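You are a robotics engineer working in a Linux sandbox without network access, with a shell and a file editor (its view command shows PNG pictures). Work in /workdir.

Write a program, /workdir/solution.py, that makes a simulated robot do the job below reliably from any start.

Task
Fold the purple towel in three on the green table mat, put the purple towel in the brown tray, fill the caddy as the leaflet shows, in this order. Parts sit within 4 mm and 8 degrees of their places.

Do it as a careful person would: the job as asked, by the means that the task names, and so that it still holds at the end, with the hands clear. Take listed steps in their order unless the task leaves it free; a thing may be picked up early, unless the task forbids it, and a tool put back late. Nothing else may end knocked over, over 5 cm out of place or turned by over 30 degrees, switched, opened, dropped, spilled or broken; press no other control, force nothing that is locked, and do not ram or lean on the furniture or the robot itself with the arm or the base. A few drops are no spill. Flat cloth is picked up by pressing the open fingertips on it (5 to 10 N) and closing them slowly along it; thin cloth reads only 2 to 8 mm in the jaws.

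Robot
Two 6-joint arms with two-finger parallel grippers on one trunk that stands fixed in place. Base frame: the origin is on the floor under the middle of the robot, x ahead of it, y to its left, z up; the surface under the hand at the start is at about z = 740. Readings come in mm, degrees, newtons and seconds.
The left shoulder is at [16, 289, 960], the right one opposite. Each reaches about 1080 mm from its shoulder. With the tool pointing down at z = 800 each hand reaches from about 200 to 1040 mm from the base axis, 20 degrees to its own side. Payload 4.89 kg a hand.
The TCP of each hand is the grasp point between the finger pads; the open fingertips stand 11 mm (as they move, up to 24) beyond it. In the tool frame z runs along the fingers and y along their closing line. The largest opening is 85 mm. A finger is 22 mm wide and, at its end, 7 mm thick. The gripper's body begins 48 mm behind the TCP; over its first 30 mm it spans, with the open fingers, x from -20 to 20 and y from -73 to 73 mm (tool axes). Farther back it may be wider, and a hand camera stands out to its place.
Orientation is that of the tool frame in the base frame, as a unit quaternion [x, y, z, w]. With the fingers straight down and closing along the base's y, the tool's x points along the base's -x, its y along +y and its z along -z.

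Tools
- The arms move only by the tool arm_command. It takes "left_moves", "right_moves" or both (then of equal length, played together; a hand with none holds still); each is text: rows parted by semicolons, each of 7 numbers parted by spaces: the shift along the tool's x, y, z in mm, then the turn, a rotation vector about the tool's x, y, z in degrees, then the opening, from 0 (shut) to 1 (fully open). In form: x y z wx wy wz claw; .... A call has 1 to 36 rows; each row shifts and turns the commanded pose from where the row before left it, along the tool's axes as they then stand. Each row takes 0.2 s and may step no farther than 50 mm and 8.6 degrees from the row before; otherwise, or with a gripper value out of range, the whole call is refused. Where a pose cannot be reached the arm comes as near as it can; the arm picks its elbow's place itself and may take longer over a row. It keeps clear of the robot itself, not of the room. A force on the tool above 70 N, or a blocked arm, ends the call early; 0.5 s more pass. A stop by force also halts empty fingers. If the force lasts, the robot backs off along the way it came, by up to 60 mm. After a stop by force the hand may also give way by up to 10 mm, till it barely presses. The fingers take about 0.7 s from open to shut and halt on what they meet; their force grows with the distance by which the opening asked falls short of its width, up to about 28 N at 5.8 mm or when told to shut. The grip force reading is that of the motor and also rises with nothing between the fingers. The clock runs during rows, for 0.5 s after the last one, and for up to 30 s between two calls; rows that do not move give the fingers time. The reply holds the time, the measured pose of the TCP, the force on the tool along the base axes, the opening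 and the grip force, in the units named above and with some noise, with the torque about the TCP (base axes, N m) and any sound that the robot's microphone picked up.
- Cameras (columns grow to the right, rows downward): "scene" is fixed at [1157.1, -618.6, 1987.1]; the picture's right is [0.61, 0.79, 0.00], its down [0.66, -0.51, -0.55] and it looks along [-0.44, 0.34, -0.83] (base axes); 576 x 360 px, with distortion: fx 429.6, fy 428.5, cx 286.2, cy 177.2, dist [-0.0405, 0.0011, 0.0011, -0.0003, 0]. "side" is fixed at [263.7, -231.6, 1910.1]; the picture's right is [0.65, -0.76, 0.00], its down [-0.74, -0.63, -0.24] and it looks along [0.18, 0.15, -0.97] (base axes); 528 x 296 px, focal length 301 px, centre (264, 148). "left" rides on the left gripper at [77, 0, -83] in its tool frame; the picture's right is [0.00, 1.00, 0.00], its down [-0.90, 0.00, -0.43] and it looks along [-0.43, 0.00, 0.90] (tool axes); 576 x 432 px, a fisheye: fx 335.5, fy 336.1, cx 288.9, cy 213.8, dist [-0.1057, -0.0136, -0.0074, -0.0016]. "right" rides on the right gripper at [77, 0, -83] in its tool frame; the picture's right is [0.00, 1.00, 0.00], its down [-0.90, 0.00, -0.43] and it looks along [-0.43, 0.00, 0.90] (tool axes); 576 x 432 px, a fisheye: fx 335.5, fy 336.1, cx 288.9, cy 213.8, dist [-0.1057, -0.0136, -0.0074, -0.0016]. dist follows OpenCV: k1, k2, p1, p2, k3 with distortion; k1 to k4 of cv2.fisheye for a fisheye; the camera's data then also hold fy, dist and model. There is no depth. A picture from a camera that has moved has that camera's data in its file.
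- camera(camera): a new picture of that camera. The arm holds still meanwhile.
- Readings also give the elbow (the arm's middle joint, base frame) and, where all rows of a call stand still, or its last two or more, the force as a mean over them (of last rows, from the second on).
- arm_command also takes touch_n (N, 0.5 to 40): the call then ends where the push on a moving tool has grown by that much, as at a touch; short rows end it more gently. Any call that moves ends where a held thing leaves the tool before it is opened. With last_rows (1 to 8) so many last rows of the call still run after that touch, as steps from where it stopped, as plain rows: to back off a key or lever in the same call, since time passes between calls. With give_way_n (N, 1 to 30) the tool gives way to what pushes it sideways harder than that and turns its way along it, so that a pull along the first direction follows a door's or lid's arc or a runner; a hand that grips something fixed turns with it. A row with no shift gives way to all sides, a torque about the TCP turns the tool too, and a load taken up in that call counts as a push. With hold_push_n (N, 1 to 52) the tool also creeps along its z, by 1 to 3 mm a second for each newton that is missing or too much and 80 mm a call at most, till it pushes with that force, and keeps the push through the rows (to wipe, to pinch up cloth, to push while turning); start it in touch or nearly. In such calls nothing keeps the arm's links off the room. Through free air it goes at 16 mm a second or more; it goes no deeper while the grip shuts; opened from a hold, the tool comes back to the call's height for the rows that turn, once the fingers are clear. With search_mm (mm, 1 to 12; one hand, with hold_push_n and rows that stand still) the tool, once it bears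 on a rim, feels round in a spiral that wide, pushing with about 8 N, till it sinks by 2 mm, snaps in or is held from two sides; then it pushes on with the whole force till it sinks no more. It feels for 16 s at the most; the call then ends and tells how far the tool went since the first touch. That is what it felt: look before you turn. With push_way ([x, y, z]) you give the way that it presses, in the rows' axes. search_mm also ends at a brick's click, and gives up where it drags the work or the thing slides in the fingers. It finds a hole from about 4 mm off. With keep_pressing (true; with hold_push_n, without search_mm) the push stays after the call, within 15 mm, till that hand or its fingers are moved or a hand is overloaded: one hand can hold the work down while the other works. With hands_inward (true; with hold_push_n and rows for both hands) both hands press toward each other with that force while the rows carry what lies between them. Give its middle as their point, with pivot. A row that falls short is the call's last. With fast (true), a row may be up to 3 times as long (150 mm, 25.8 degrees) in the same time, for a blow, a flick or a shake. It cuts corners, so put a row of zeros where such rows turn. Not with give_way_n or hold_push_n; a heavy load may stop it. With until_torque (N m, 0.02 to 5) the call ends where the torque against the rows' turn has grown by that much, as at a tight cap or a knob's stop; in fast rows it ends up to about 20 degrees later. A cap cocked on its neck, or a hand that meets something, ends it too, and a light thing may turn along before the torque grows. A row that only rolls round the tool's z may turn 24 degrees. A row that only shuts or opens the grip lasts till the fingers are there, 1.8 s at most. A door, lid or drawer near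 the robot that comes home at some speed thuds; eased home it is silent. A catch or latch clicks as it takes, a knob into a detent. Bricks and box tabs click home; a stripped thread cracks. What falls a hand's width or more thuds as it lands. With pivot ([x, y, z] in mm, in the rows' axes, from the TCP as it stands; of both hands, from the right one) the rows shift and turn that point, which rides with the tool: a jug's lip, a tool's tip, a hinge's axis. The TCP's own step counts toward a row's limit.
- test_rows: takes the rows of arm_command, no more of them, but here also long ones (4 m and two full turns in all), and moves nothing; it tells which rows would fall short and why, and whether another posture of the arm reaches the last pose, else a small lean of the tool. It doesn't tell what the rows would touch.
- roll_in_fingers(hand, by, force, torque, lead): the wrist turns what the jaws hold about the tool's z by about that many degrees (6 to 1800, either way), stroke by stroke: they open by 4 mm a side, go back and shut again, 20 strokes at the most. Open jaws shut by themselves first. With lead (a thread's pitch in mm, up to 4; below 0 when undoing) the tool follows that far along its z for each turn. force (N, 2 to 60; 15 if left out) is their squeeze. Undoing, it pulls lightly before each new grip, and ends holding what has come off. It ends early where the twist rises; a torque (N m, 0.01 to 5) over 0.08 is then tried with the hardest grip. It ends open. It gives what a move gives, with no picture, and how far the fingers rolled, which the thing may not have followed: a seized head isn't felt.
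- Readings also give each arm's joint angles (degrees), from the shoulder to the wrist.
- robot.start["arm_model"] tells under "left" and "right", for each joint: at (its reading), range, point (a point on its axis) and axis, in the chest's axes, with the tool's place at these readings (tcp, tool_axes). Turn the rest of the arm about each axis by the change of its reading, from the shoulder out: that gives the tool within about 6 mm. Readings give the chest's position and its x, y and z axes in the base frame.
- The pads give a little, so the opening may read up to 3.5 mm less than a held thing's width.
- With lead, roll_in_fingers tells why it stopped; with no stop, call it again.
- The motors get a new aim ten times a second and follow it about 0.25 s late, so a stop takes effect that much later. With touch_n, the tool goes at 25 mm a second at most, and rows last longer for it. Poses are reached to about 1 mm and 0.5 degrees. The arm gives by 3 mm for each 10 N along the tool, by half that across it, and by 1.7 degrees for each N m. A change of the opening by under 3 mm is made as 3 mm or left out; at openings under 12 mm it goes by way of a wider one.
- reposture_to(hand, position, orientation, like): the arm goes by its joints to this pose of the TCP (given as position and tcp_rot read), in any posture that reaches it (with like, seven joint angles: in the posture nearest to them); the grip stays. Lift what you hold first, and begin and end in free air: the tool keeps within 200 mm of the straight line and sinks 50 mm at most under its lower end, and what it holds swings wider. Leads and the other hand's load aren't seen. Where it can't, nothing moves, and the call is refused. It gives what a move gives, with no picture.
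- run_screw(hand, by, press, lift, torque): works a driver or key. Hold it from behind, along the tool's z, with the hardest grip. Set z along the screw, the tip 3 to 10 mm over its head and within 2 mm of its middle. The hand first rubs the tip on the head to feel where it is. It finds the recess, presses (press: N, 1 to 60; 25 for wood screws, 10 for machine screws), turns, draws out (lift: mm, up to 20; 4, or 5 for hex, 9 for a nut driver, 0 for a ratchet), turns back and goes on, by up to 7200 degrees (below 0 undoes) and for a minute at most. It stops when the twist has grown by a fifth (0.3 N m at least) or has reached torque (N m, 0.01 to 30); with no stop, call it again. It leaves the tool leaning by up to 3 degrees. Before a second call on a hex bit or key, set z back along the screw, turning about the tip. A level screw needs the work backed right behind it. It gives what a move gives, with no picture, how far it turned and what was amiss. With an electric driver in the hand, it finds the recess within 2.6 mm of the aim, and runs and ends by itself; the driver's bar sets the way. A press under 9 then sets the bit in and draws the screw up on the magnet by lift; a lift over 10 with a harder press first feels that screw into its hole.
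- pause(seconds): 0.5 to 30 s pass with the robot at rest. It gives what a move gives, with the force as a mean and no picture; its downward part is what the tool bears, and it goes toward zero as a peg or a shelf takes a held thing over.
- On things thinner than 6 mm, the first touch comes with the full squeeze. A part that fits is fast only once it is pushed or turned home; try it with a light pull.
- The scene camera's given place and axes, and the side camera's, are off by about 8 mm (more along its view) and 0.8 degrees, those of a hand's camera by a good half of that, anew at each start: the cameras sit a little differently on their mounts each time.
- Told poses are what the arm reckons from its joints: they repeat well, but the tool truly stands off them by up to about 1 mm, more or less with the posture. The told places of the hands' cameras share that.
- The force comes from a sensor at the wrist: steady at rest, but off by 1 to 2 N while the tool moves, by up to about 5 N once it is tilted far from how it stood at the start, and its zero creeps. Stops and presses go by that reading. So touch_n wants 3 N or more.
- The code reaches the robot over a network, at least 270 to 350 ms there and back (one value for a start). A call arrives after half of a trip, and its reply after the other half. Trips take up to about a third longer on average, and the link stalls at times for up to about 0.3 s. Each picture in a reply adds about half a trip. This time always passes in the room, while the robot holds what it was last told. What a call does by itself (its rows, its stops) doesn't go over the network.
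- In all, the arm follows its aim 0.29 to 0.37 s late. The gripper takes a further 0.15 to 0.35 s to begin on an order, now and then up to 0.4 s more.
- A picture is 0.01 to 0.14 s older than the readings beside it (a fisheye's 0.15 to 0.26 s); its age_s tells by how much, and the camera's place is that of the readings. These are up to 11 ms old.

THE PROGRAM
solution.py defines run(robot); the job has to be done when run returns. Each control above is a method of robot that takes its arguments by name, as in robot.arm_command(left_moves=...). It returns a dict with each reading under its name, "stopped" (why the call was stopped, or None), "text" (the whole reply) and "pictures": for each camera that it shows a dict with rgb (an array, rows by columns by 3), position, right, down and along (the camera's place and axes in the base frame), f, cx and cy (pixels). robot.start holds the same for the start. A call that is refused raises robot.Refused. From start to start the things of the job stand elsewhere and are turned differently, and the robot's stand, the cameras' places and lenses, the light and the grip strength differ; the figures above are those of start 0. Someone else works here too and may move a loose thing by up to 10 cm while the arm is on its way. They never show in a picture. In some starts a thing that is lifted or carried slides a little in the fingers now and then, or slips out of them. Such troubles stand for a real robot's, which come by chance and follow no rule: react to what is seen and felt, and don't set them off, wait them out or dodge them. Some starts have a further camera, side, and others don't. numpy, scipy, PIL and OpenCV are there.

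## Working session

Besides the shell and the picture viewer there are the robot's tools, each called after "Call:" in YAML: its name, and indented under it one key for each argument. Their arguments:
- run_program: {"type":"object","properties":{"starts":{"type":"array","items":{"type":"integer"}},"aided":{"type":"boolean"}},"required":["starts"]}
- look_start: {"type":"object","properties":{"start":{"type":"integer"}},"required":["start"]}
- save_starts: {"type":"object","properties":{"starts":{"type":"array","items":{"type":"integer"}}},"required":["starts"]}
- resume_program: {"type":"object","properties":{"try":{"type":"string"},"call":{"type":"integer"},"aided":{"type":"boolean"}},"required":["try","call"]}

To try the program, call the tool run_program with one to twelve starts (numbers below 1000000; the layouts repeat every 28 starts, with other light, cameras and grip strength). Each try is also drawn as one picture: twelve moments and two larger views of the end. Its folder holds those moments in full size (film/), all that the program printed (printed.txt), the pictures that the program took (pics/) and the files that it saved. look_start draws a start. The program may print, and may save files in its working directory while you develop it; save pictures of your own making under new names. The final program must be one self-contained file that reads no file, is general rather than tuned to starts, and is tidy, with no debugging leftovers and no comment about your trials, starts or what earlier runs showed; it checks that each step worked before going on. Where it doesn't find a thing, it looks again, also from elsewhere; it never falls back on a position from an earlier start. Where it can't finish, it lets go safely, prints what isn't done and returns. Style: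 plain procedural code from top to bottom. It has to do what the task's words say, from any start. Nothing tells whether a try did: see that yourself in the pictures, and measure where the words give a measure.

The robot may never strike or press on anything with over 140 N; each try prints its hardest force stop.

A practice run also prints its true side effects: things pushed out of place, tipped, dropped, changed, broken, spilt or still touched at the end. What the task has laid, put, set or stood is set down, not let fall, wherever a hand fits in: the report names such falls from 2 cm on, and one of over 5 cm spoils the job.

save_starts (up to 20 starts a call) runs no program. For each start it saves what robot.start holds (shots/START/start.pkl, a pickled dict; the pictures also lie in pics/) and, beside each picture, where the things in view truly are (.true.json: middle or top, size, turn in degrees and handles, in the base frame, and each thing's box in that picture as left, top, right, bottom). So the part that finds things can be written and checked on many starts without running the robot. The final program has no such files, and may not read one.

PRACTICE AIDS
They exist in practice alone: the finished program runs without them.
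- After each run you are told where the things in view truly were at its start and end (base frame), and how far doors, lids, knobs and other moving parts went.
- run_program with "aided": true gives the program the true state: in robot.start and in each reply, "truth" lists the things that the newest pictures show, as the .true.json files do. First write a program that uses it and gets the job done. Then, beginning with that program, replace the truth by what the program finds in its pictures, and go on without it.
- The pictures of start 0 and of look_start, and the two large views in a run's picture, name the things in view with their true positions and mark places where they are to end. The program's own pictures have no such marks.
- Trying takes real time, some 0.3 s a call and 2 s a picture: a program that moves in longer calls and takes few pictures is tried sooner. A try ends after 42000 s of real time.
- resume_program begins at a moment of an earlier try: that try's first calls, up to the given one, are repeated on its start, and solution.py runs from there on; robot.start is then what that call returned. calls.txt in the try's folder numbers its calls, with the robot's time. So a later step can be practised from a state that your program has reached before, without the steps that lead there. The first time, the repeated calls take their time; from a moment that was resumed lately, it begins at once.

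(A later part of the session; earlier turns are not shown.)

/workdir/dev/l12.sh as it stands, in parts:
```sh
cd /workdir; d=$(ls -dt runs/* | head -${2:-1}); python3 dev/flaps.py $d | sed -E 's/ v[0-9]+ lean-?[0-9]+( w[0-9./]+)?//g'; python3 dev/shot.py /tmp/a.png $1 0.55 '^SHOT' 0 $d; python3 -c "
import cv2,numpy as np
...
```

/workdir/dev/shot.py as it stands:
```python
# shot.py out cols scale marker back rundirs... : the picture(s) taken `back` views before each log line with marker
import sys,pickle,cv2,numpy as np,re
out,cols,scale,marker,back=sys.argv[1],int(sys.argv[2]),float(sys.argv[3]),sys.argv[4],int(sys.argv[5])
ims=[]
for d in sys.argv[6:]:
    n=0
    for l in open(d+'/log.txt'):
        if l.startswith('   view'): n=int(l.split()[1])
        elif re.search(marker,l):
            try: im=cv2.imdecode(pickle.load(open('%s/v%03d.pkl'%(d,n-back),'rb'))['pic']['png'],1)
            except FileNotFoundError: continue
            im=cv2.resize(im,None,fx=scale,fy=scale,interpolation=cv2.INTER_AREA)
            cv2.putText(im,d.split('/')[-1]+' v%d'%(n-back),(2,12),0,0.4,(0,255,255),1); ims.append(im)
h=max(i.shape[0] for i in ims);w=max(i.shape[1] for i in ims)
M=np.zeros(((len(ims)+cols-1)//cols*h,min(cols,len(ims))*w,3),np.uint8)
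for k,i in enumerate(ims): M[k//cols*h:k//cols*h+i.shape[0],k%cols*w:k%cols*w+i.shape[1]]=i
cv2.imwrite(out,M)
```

Call:
run_program:
  starts: [23,27,7,1,26,17,5,19]
  aided: true

```text
start 23: the program ran to its end; ended at 669 s after 297 calls; force stops 0; side effects: none; picture: runs/059_start23/film.png
truly, at the start (base frame, mm): purple towel middle [554.0, -209.0, 747.0], its own corners [[408.0, -426.0, 764.0], [698.0, -427.0, 766.0], [703.0, 5.0, 744.0], [410.0, 2.0, 761.0]], 98% lying open; green table mat top [555.0, -210.0, 740.0], turned -90.0 degrees; tray top [560.0, -514.0, 745.0], turned -105.0 degrees; white soap caddy middle [675.0, 98.0, 759.0], turned 34.0 degrees; slatted drainer middle [378.0, 166.0, 753.0], turned 120.0 degrees; pink soap middle [456.0, -19.0, 749.0], turned -171.0 degrees; small orange bottle middle [471.0, 121.0, 784.0], turned 65.0 degrees; small green bottle middle [549.0, 4.0, 757.0], turned 1.0 degrees; small blue bottle middle [522.0, 193.0, 784.0], turned -108.0 degrees; caddy board middle [546.0, 135.0, 744.0], turned -89.0 degrees; brown tray middle [560.0, -514.0, 754.0], turned -105.0 degrees; green linen box middle [710.0, 320.0, 775.0], turned -90.0 degrees; leaflet middle [928.0, -75.0, 873.0], turned -82.0 degrees; teal t-shirt middle [890.0, -713.0, 770.0], its own corners (two of the hem, then the upper outer ends) [[836.0, -729.0, 741.0], [848.0, -667.0, 741.0], [872.0, -617.0, 741.0], [935.0, -731.0, 741.0]], the middle of its top edge [878.0, -662.0, 773.0], 21% lying open
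truly, at the end (base frame, mm): purple towel middle [554.0, -531.0, 761.0], its own corners [[429.0, -422.0, 748.0], [704.0, -504.0, 748.0], [683.0, -585.0, 765.0], [423.0, -475.0, 773.0]], 32% lying open; green table mat top [555.0, -210.0, 740.0], turned -90.0 degrees; tray top [560.0, -516.0, 745.0], turned -105.0 degrees; white soap caddy middle [674.0, 99.0, 759.0], turned 34.0 degrees; slatted drainer middle [688.0, 79.0, 765.0], turned 34.0 degrees; pink soap middle [688.0, 78.0, 782.0], turned -146.0 degrees; small orange bottle middle [618.0, 102.0, 793.0], turned 100.0 degrees; small green bottle middle [655.0, 127.0, 793.0], turned -49.0 degrees; small blue bottle middle [693.0, 152.0, 793.0], turned -78.0 degrees; brown tray middle [560.0, -516.0, 754.0], turned -105.0 degrees; green linen box middle [710.0, 320.0, 775.0], turned -90.0 degrees; caddy board middle [546.0, 135.0, 744.0], turned -89.0 degrees
Done: the towel lies folded in the tray and the caddy is filled.

start 27: the program ran to its end; ended at 583 s after 262 calls; force stops 0; side effects: none; picture: runs/059_start27/film.png
truly, at the start (base frame, mm): purple towel middle [405.0, -109.0, 743.0], its own corners [[249.0, -333.0, 744.0], [547.0, -336.0, 743.0], [555.0, 106.0, 745.0], [257.0, 109.0, 743.0]], 100% lying open; green table mat top [405.0, -110.0, 740.0], turned -90.0 degrees; tray top [401.0, -477.0, 745.0], turned -89.0 degrees; white soap caddy middle [490.0, 191.0, 759.0], turned -141.0 degrees; slatted drainer middle [256.0, 280.0, 756.0], turned -122.0 degrees; pink soap middle [341.0, 240.0, 757.0], turned 100.0 degrees; small orange bottle middle [329.0, 89.0, 781.0], turned 148.0 degrees; small green bottle middle [361.0, 162.0, 784.0], turned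 -72.0 degrees; small blue bottle middle [350.0, 297.0, 784.0], turned -90.0 degrees; leaflet middle [761.0, 71.0, 873.0], turned -72.0 degrees; green linen box middle [547.0, 424.0, 775.0], turned -88.0 degrees; caddy board middle [390.0, 235.0, 744.0], turned -90.0 degrees; brown tray middle [401.0, -477.0, 754.0], turned -89.0 degrees; teal t-shirt middle [740.0, -613.0, 770.0], its own corners (two of the hem, then the upper outer ends) [[686.0, -629.0, 741.0], [698.0, -567.0, 741.0], [722.0, -517.0, 741.0], [785.0, -631.0, 741.0]], the middle of its top edge [728.0, -562.0, 773.0], 21% lying open
truly, at the end (base frame, mm): purple towel middle [393.0, -484.0, 762.0], its own corners [[237.0, -440.0, 753.0], [533.0, -439.0, 768.0], [530.0, -525.0, 753.0], [250.0, -526.0, 750.0]], 26% lying open; green table mat top [405.0, -110.0, 740.0], turned -90.0 degrees; tray top [401.0, -477.0, 745.0], turned -89.0 degrees; white soap caddy middle [490.0, 191.0, 759.0], turned -141.0 degrees; slatted drainer middle [475.0, 211.0, 765.0], turned -141.0 degrees; pink soap middle [474.0, 210.0, 782.0], turned 39.0 degrees; small orange bottle middle [547.0, 193.0, 793.0], turned 173.0 degrees; small green bottle middle [511.0, 164.0, 793.0], turned -67.0 degrees; small blue bottle middle [477.0, 136.0, 793.0], turned -55.0 degrees; brown tray middle [401.0, -477.0, 754.0], turned -89.0 degrees; green linen box middle [547.0, 424.0, 775.0], turned -88.0 degrees; caddy board middle [390.0, 235.0, 744.0], turned -90.0 degrees; teal t-shirt middle [740.0, -613.0, 770.0], its own corners (two of the hem, then the upper outer ends) [[686.0, -629.0, 741.0], [698.0, -567.0, 741.0], [722.0, -517.0, 741.0], [785.0, -631.0, 741.0]], the middle of its top edge [728.0, -562.0, 773.0],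 21% lying open; banded pack of pillowcases middle [328.0, -886.0, 967.0], turned 179.0 degrees; banded pack of pillowcases middle [328.0, -886.0, 932.0], turned -178.0 degrees
Done: the towel lies folded in the tray and the caddy is filled.

start 7: the program ran to its end; ended at 597 s after 272 calls; force stops 0; side effects: none; picture: runs/059_start7/film.png
truly, at the start (base frame, mm): purple towel middle [555.0, -159.0, 743.0], its own corners [[399.0, -383.0, 744.0], [697.0, -386.0, 743.0], [705.0, 56.0, 745.0], [407.0, 59.0, 743.0]], 100% lying open; green table mat top [555.0, -160.0, 740.0], turned -90.0 degrees; tray top [545.0, -574.0, 745.0], turned -96.0 degrees; white soap caddy middle [688.0, 199.0, 759.0], turned 37.0 degrees; slatted drainer middle [395.0, 196.0, 756.0], turned -4.0 degrees; pink soap middle [422.0, 130.0, 757.0], turned 0.0 degrees; small orange bottle middle [439.0, 47.0, 781.0], turned -119.0 degrees; small green bottle middle [608.0, 26.0, 781.0], turned 111.0 degrees; small blue bottle middle [335.0, 267.0, 753.0], turned 88.0 degrees; caddy board middle [540.0, 185.0, 744.0], turned -90.0 degrees; green linen box middle [710.0, 370.0, 775.0], turned -90.0 degrees; brown tray middle [545.0, -574.0, 754.0], turned -96.0 degrees
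truly, at the end (base frame, mm): purple towel middle [539.0, -568.0, 757.0], its own corners [[395.0, -500.0, 761.0], [684.0, -528.0, 772.0], [672.0, -641.0, 757.0], [386.0, -592.0, 751.0]], 32% lying open; green table mat top [555.0, -160.0, 740.0], turned -90.0 degrees; tray top [545.0, -574.0, 745.0], turned -96.0 degrees; white soap caddy middle [688.0, 199.0, 759.0], turned 37.0 degrees; slatted drainer middle [702.0, 178.0, 765.0], turned 37.0 degrees; pink soap middle [703.0, 179.0, 782.0], turned 38.0 degrees; small orange bottle middle [631.0, 198.0, 793.0], turned -84.0 degrees; small green bottle middle [667.0, 226.0, 793.0], turned 102.0 degrees; small blue bottle middle [703.0, 253.0, 793.0], turned -92.0 degrees; brown tray middle [545.0, -574.0, 754.0], turned -96.0 degrees; green linen box middle [710.0, 370.0, 775.0], turned -90.0 degrees; caddy board middle [540.0, 185.0, 744.0], turned -90.0 degrees
Done: the towel lies folded in the tray and the caddy is filled.

start 1: the program ran to its end; ended at 680 s after 286 calls; force stops 0; side effects: none; picture: runs/059_start1/film.png
truly, at the start (base frame, mm): purple towel middle [605.0, -259.0, 743.0], its own corners [[449.0, -482.0, 746.0], [747.0, -486.0, 743.0], [755.0, -44.0, 745.0], [457.0, -41.0, 743.0]], 100% lying open; green table mat top [605.0, -260.0, 740.0], turned -90.0 degrees; tray top [612.0, -629.0, 745.0], turned -99.0 degrees; white soap caddy middle [697.0, 3.0, 759.0], turned -57.0 degrees; slatted drainer middle [459.0, 175.0, 756.0], turned 110.0 degrees; pink soap middle [519.0, 27.0, 757.0], turned 114.0 degrees; small orange bottle middle [527.0, -54.0, 781.0], turned -73.0 degrees; small green bottle middle [580.0, 4.0, 784.0], turned -53.0 degrees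; small blue bottle middle [605.0, 146.0, 784.0], turned 93.0 degrees; caddy board middle [601.0, 91.0, 744.0], turned -89.0 degrees; brown tray middle [612.0, -629.0, 754.0], turned -99.0 degrees; green linen box middle [760.0, 270.0, 775.0], turned -90.0 degrees
truly, at the end (base frame, mm): purple towel middle [618.0, -633.0, 758.0], its own corners [[485.0, -531.0, 773.0], [766.0, -602.0, 749.0], [746.0, -687.0, 773.0], [461.0, -651.0, 761.0]], 32% lying open; green table mat top [605.0, -260.0, 740.0], turned -90.0 degrees; tray top [612.0, -629.0, 745.0], turned -99.0 degrees; white soap caddy middle [698.0, 4.0, 759.0], turned -57.0 degrees; slatted drainer middle [678.0, -10.0, 765.0], turned 122.0 degrees; pink soap middle [677.0, -9.0, 782.0], turned 123.0 degrees; small orange bottle middle [702.0, 60.0, 793.0], turned -73.0 degrees; small green bottle middle [727.0, 22.0, 793.0], turned -34.0 degrees; small blue bottle middle [752.0, -16.0, 793.0], turned 36.0 degrees; brown tray middle [612.0, -629.0, 754.0], turned -99.0 degrees; green linen box middle [760.0, 270.0, 775.0], turned -90.0 degrees
Done: the towel lies folded in the tray and the caddy is filled.

start 26: the program ran to its end; ended at 564 s after 258 calls; force stops 0; side effects: none; picture: runs/059_start26/film.png
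truly, at the start (base frame, mm): purple towel middle [455.0, -259.0, 743.0], its own corners [[299.0, -483.0, 744.0], [597.0, -486.0, 743.0], [605.0, -44.0, 745.0], [307.0, -41.0, 743.0]], 100% lying open; green table mat top [455.0, -260.0, 740.0], turned -90.0 degrees; tray top [459.0, -665.0, 745.0], turned -104.0 degrees; white soap caddy middle [557.0, 11.0, 759.0], turned -86.0 degrees; slatted drainer middle [356.0, 166.0, 756.0], turned 17.0 degrees; pink soap middle [351.0, -58.0, 755.0], turned -148.0 degrees; small orange bottle middle [455.0, -47.0, 781.0], turned -158.0 degrees; small green bottle middle [325.0, 10.0, 784.0], turned -95.0 degrees; small blue bottle middle [525.0, 132.0, 784.0], turned 57.0 degrees; caddy board middle [440.0, 85.0, 744.0], turned -90.0 degrees; brown tray middle [459.0, -665.0, 754.0], turned -104.0 degrees
truly, at the end (base frame, mm): purple towel middle [455.0, -676.0, 760.0], its own corners [[324.0, -581.0, 749.0], [603.0, -648.0, 778.0], [586.0, -739.0, 771.0], [328.0, -611.0, 756.0]], 30% lying open; green table mat top [455.0, -260.0, 740.0], turned -90.0 degrees; tray top [459.0, -665.0, 745.0], turned -104.0 degrees; white soap caddy middle [558.0, 11.0, 759.0], turned -85.0 degrees; slatted drainer middle [532.0, 9.0, 765.0], turned 95.0 degrees; pink soap middle [533.0, 9.0, 782.0], turned 94.0 degrees; small orange bottle middle [588.0, 58.0, 793.0], turned 161.0 degrees; small green bottle middle [592.0, 14.0, 793.0], turned -89.0 degrees; small blue bottle middle [596.0, -31.0, 793.0], turned 32.0 degrees; brown tray middle [459.0, -665.0, 754.0], turned -104.0 degrees; green linen box middle [611.0, 267.0, 775.0], turned -87.0 degrees
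Done: the towel lies folded in the tray and the caddy is filled.

start 17: the program ran to its end; ended at 724 s after 343 calls; force stops 0; side effects: none; picture: runs/059_start17/film.png
truly, at the start (base frame, mm): purple towel middle [555.0, -59.0, 743.0], its own corners [[399.0, -283.0, 744.0], [697.0, -285.0, 746.0], [705.0, 156.0, 745.0], [406.0, 159.0, 743.0]], 100% lying open; green table mat top [555.0, -60.0, 740.0], turned -90.0 degrees; tray top [552.0, -415.0, 745.0], turned -86.0 degrees; white soap caddy middle [667.0, 256.0, 759.0], turned -71.0 degrees; slatted drainer middle [388.0, 290.0, 756.0], turned -68.0 degrees; pink soap middle [455.0, 130.0, 755.0], turned -31.0 degrees; small orange bottle middle [495.0, 301.0, 784.0], turned -54.0 degrees; small green bottle middle [550.0, 154.0, 781.0], turned -134.0 degrees; small blue bottle middle [529.0, 417.0, 753.0], turned -179.0 degrees; caddy board middle [540.0, 285.0, 744.0], turned -90.0 degrees; green linen box middle [711.0, 466.0, 775.0], turned -91.0 degrees; brown tray middle [552.0, -415.0, 754.0], turned -86.0 degrees
truly, at the end (base frame, mm): purple towel middle [551.0, -413.0, 758.0], its own corners [[397.0, -356.0, 748.0], [690.0, -344.0, 777.0], [683.0, -469.0, 758.0], [416.0, -471.0, 748.0]], 31% lying open; green table mat top [555.0, -60.0, 740.0], turned -90.0 degrees; tray top [552.0, -415.0, 745.0], turned -86.0 degrees; white soap caddy middle [668.0, 256.0, 759.0], turned -71.0 degrees; slatted drainer middle [645.0, 247.0, 765.0], turned -71.0 degrees; pink soap middle [645.0, 249.0, 782.0], turned -71.0 degrees; small orange bottle middle [685.0, 310.0, 793.0], turned -95.0 degrees; small green bottle middle [700.0, 268.0, 793.0], turned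 -128.0 degrees; small blue bottle middle [715.0, 225.0, 793.0], turned 171.0 degrees; brown tray middle [552.0, -415.0, 754.0], turned -86.0 degrees; caddy board middle [540.0, 285.0, 744.0], turned -90.0 degrees; green linen box middle [711.0, 466.0, 775.0], turned -91.0 degrees; banded pack of pillowcases middle [478.0, -836.0, 967.0], turned 179.0 degrees; banded pack of pillowcases middle [478.0, -836.0, 932.0], turned -178.0 degrees; banded pack of pillowcases middle [477.0, -836.0, 897.0], turned -178.0 degrees
Done: the towel lies folded in the tray and the caddy is filled.

start 5: the program ran to its end; ended at 511 s after 248 calls; force stops 0; side effects: none; picture: runs/059_start5/film.png
truly, at the start (base frame, mm): purple towel middle [405.0, -209.0, 743.0], its own corners [[249.0, -433.0, 744.0], [547.0, -436.0, 743.0], [555.0, 6.0, 745.0], [257.0, 9.0, 743.0]], 100% lying open; green table mat top [405.0, -210.0, 740.0], turned -90.0 degrees; tray top [396.0, -591.0, 745.0], turned -82.0 degrees; white soap caddy middle [511.0, 142.0, 759.0], turned -90.0 degrees; slatted drainer middle [268.0, 227.0, 753.0], turned 175.0 degrees; pink soap middle [316.0, 119.0, 757.0], turned -14.0 degrees; small orange bottle middle [419.0, 33.0, 776.0], turned 157.0 degrees; small green bottle middle [338.0, 40.0, 776.0], turned 112.0 degrees; small blue bottle middle [342.0, 222.0, 784.0], turned 63.0 degrees; caddy board middle [419.0, 143.0, 744.0], turned -90.0 degrees; green linen box middle [560.0, 320.0, 775.0], turned -90.0 degrees; leaflet middle [745.0, -185.0, 873.0], turned -105.0 degrees; teal t-shirt middle [740.0, -713.0, 770.0], its own corners (two of the hem, then the upper outer ends) [[686.0, -729.0, 741.0], [699.0, -666.0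, 741.0], [722.0, -617.0, 741.0], [785.0, -730.0, 741.0]], the middle of its top edge [728.0, -662.0, 773.0], 21% lying open; brown tray middle [396.0, -591.0, 754.0], turned -82.0 degrees
truly, at the end (base frame, mm): purple towel middle [392.0, -591.0, 758.0], its own corners [[232.0, -558.0, 748.0], [522.0, -502.0, 774.0], [535.0, -642.0, 757.0], [255.0, -630.0, 748.0]], 31% lying open; green table mat top [405.0, -210.0, 740.0], turned -90.0 degrees; tray top [396.0, -591.0, 745.0], turned -82.0 degrees; white soap caddy middle [511.0, 142.0, 759.0], turned -90.0 degrees; slatted drainer middle [485.0, 142.0, 765.0], turned 90.0 degrees; pink soap middle [486.0, 142.0, 782.0], turned -90.0 degrees; small orange bottle middle [545.0, 188.0, 793.0], turned 96.0 degrees; small green bottle middle [544.0, 142.0, 793.0], turned 101.0 degrees; small blue bottle middle [544.0, 97.0, 793.0], turned 2.0 degrees; brown tray middle [396.0, -591.0, 754.0], turned -82.0 degrees; green linen box middle [560.0, 320.0, 775.0], turned -90.0 degrees; caddy board middle [419.0, 142.0, 744.0], turned -90.0 degrees; leaflet middle [745.0, -185.0, 873.0], turned -105.0 degrees
Done: the towel lies folded in the tray and the caddy is filled.

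start 19: the program ran to its end; ended at 603 s after 265 calls; force stops 0; side effects: none; picture: runs/059_start19/film.png
truly, at the start (base frame, mm): purple towel middle [605.0, -209.0, 743.0], its own corners [[449.0, -433.0, 744.0], [747.0, -436.0, 743.0], [755.0, 6.0, 744.0], [457.0, 9.0, 743.0]], 100% lying open; green table mat top [605.0, -210.0, 740.0], turned -90.0 degrees; tray top [618.0, -591.0, 745.0], turned -95.0 degrees; white soap caddy middle [749.0, 98.0, 759.0], turned -109.0 degrees; slatted drainer middle [476.0, 220.0, 756.0], turned 71.0 degrees; pink soap middle [546.0, 130.0, 757.0], turned -27.0 degrees; small orange bottle middle [621.0, 1.0, 781.0], turned 153.0 degrees; small green bottle middle [469.0, 74.0, 784.0], turned 39.0 degrees; small blue bottle middle [399.0, 138.0, 753.0], turned -90.0 degrees; caddy board middle [590.0, 135.0, 744.0], turned -90.0 degrees; green linen box middle [737.0, 313.0, 775.0], turned -90.0 degrees
truly, at the end (base frame, mm): purple towel middle [623.0, -600.0, 759.0], its own corners [[478.0, -533.0, 779.0], [759.0, -559.0, 754.0], [760.0, -635.0, 753.0], [472.0, -633.0, 750.0]], 30% lying open; green table mat top [605.0, -210.0, 740.0], turned -90.0 degrees; tray top [618.0, -591.0, 745.0], turned -95.0 degrees; white soap caddy middle [751.0, 97.0, 758.0], turned -109.0 degrees; slatted drainer middle [727.0, 105.0, 767.0], turned 71.0 degrees; pink soap middle [729.0, 105.0, 784.0], turned -109.0 degrees; small orange bottle middle [801.0, 129.0, 788.0], turned -119.0 degrees; small green bottle middle [786.0, 87.0, 789.0], turned 34.0 degrees; small blue bottle middle [772.0, 43.0, 791.0], turned 56.0 degrees; brown tray middle [618.0, -591.0, 754.0], turned -95.0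 degrees; green linen box middle [737.0, 313.0, 775.0], turned -90.0 degrees; caddy board middle [590.0, 135.0, 744.0], turned -90.0 degrees
Done: the towel lies folded in the tray and the caddy is filled.
```

```bash
cd /workdir; python3 dev/hem.py runs/059_* | sed -E 's/ +/ /g'; python3 dev/flaps.py runs/059_* | sed -E 's/ v[0-9]+ lean-?[0-9]+( w[0-9./]+)?//g'; for d in runs/059_*; do echo $d $(grep -c "^PINCH" $d/log.txt) $(grep -c "^HANG " $d/log.txt) $(grep -c "^PICK" $d/log.txt) $(grep -cE "FAILED|STOPPED" $d/log.txt) $(grep FINAL $d/log.txt | sed -E 's/FINAL [a-z]+//; s/tilt.*yaw/y/' | tr -s ' '); done; python3 dev/shot.py /tmp/a.png 4 0.6 '^SHAPE' 0 runs/059_*
```

```text
059_7 -1 off 11 13 w 7.6 7.6 flat [122 123]
059_26 -1 off 10 16 w 4.7 4.4 flat [117 127]
059_27 -1 off 12 17 w 6.4 4.8 flat [128 150]
059_5 1 off 16 15 w 4.3 4.3 flat [129 137]
059_19 -1 off 13 19 w 4.1 4.8 flat [139 151]
059_23 -1 off 16 17 w 4.3 4.0 flat [148 141]
059_1 1 off 18 17 w 4.0 4.0 flat [126 136]
059_1 -1 off 16 20 w 4.4 4.4 flat [149 151]
059_17 -1 off 19 19 w 4.4 4.8 flat [154 151]
059_1 1 off 21 18 w 4.0 4.0 flat [131 136]
059_5 -1 off 20 20 w 4.3 6.9 flat [146 146]
059_23 1 off 22 20 w 4.3 3.2 BACK [ 48 111]
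059_17 1 off 23 18 w 8.5 3.3 LOST 4 right 
059_17 1 off 22 20 w 4.4 4.4 LOST 4 right 
059_19 1 off 25 18 w 8.2 4.1 flat [122 129]
059_17 1 off 22 21 w 3.3 3.3 flat [123 123]
059_27 1 off 23 20 w 8.1 4.4 flat [132 128]
059_17 1 off 25 19 w 4.4 4.4 LOST 4 right 
059_7 1 off 23 22 w 8.8 6.8 flat [130 146]
059_26 1 off 27 23 w 4.4 7.5 BACK [72 88]
059_start1 p p flap [131 136] loss [74 16] p flap [126 136] loss [42 20] 2nd top [149 151] wide [149 151] inner [128 130]
059_start17 p SLIPPED p p SLIPPED p SLIPPED p p flap [123 123] loss [20 20] 2nd top [154 151] wide [154 151] inner [132 130]
059_start19 p flap [122 129] loss [27 12] 2nd top [139 151] wide [158 141] inner [120 121]
059_start23 p flap [ 48 111] loss [114  47] 2nd top [148 141] wide [148 135] inner [62 81]
059_start26 p p flap [72 88] loss [91 69] 2nd top [117 127] wide [149 128] inner [59 87]
059_start27 p flap [132 128] loss [18 14] 2nd top [128 150] wide [154 141] inner [135 118]
059_start5 p flap [129 137] loss [13 10] 2nd top [146 146] wide [146 146] inner [123 135]
059_start7 p flap [130 146] loss [30 12] 2nd top [122 123] wide [152 137] inner [138 124]
runs/059_start1 8 1 6 0 [ 0.8 -24.4 6. ] y -1.0 [ -0.5 -24.7 23. ] y 0.0 [ 0.7 34.1 34. ] y 23.0 [46.2 34.4 34. ] y -87.0 [-44.8 33.9 34. ] y -16.0
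runs/059_start17 8 0 10 1 [ 1. -24.7 6. ] y 0.0 [ -0.9 -24. 23. ] y 0.0 [-0.9 34.2 34. ] y -57.0 [44.6 34.3 34. ] y 62.0 [-45.5 33.7 34. ] y -24.0
runs/059_start19 3 0 8 0 [ 0.2 -25.3 9. ] y 0.0 [ -0.4 -23.4 26. ] y 0.0 [-1.9 36.3 31. ] y -37.0 [44.2 37.4 33. ] y -15.0 [-46.5 36.9 30. ] y -10.0
runs/059_start23 3 0 9 2 [ 0.4 -24.4 6. ] y 0.0 [ -0.1 -25.2 23. ] y 0.0 [-0.1 33.8 34. ] y -83.0 [45.4 33.3 34. ] y 68.0 [-44.7 33.8 34. ] y 66.0
runs/059_start26 4 0 7 0 [ -0.3 -26.1 6. ] y 0.0 [ -0.2 -25.1 23. ] y -1.0 [-0. 34.1 34. ] y -4.0 [45.2 34.2 34. ] y -63.0 [-44.2 34. 34. ] y 66.0
runs/059_start27 2 0 10 2 [ -0.9 -25. 6. ] y 0.0 [ 0.5 -24.8 23. ] y 0.0 [ 0.7 34.2 34. ] y 74.0 [44.7 34.6 34. ] y 86.0 [-45.6 34.3 34. ] y -46.0
runs/059_start5 3 0 7 0 [ -0. -26. 6.] y 0.0 [ -0. -25. 23.] y 0.0 [ 0. 33. 34.] y 11.0 [45. 33. 34.] y -88.0 [-46. 34. 34.] y 6.0
runs/059_start7 2 0 9 0 [ -1.5 -25.2 6. ] y 0.0 [ -0.1 -25. 23. ] y 1.0 [-0.5 34.2 34. ] y 65.0 [44.5 34.1 34. ] y 51.0 [-46.1 33.5 34. ] y 59.0
```

View /tmp/a.png

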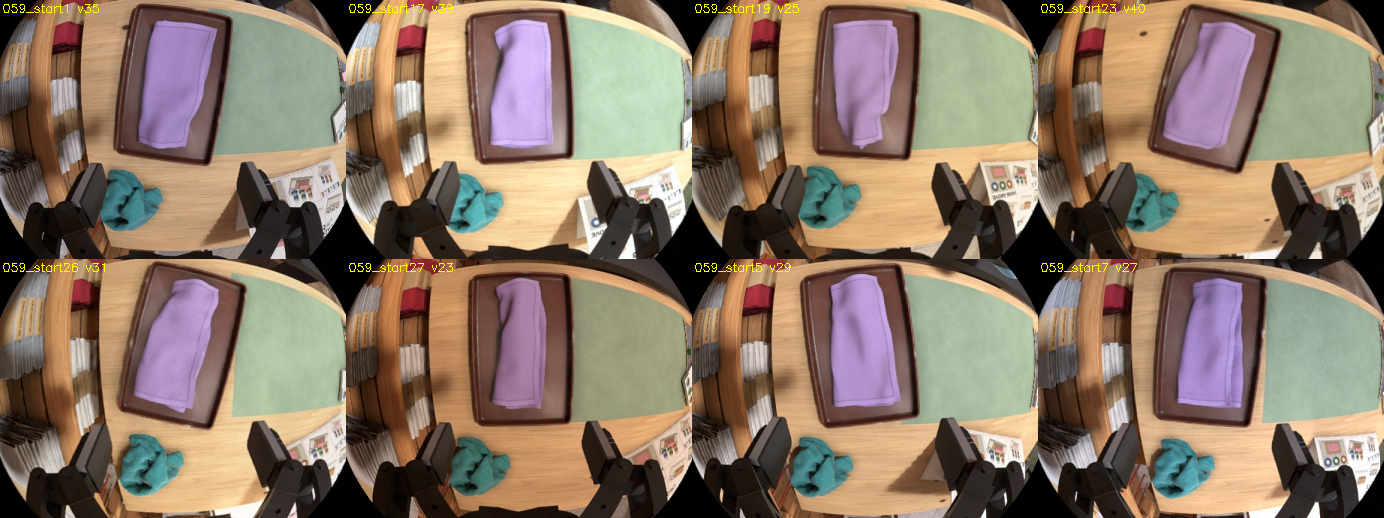

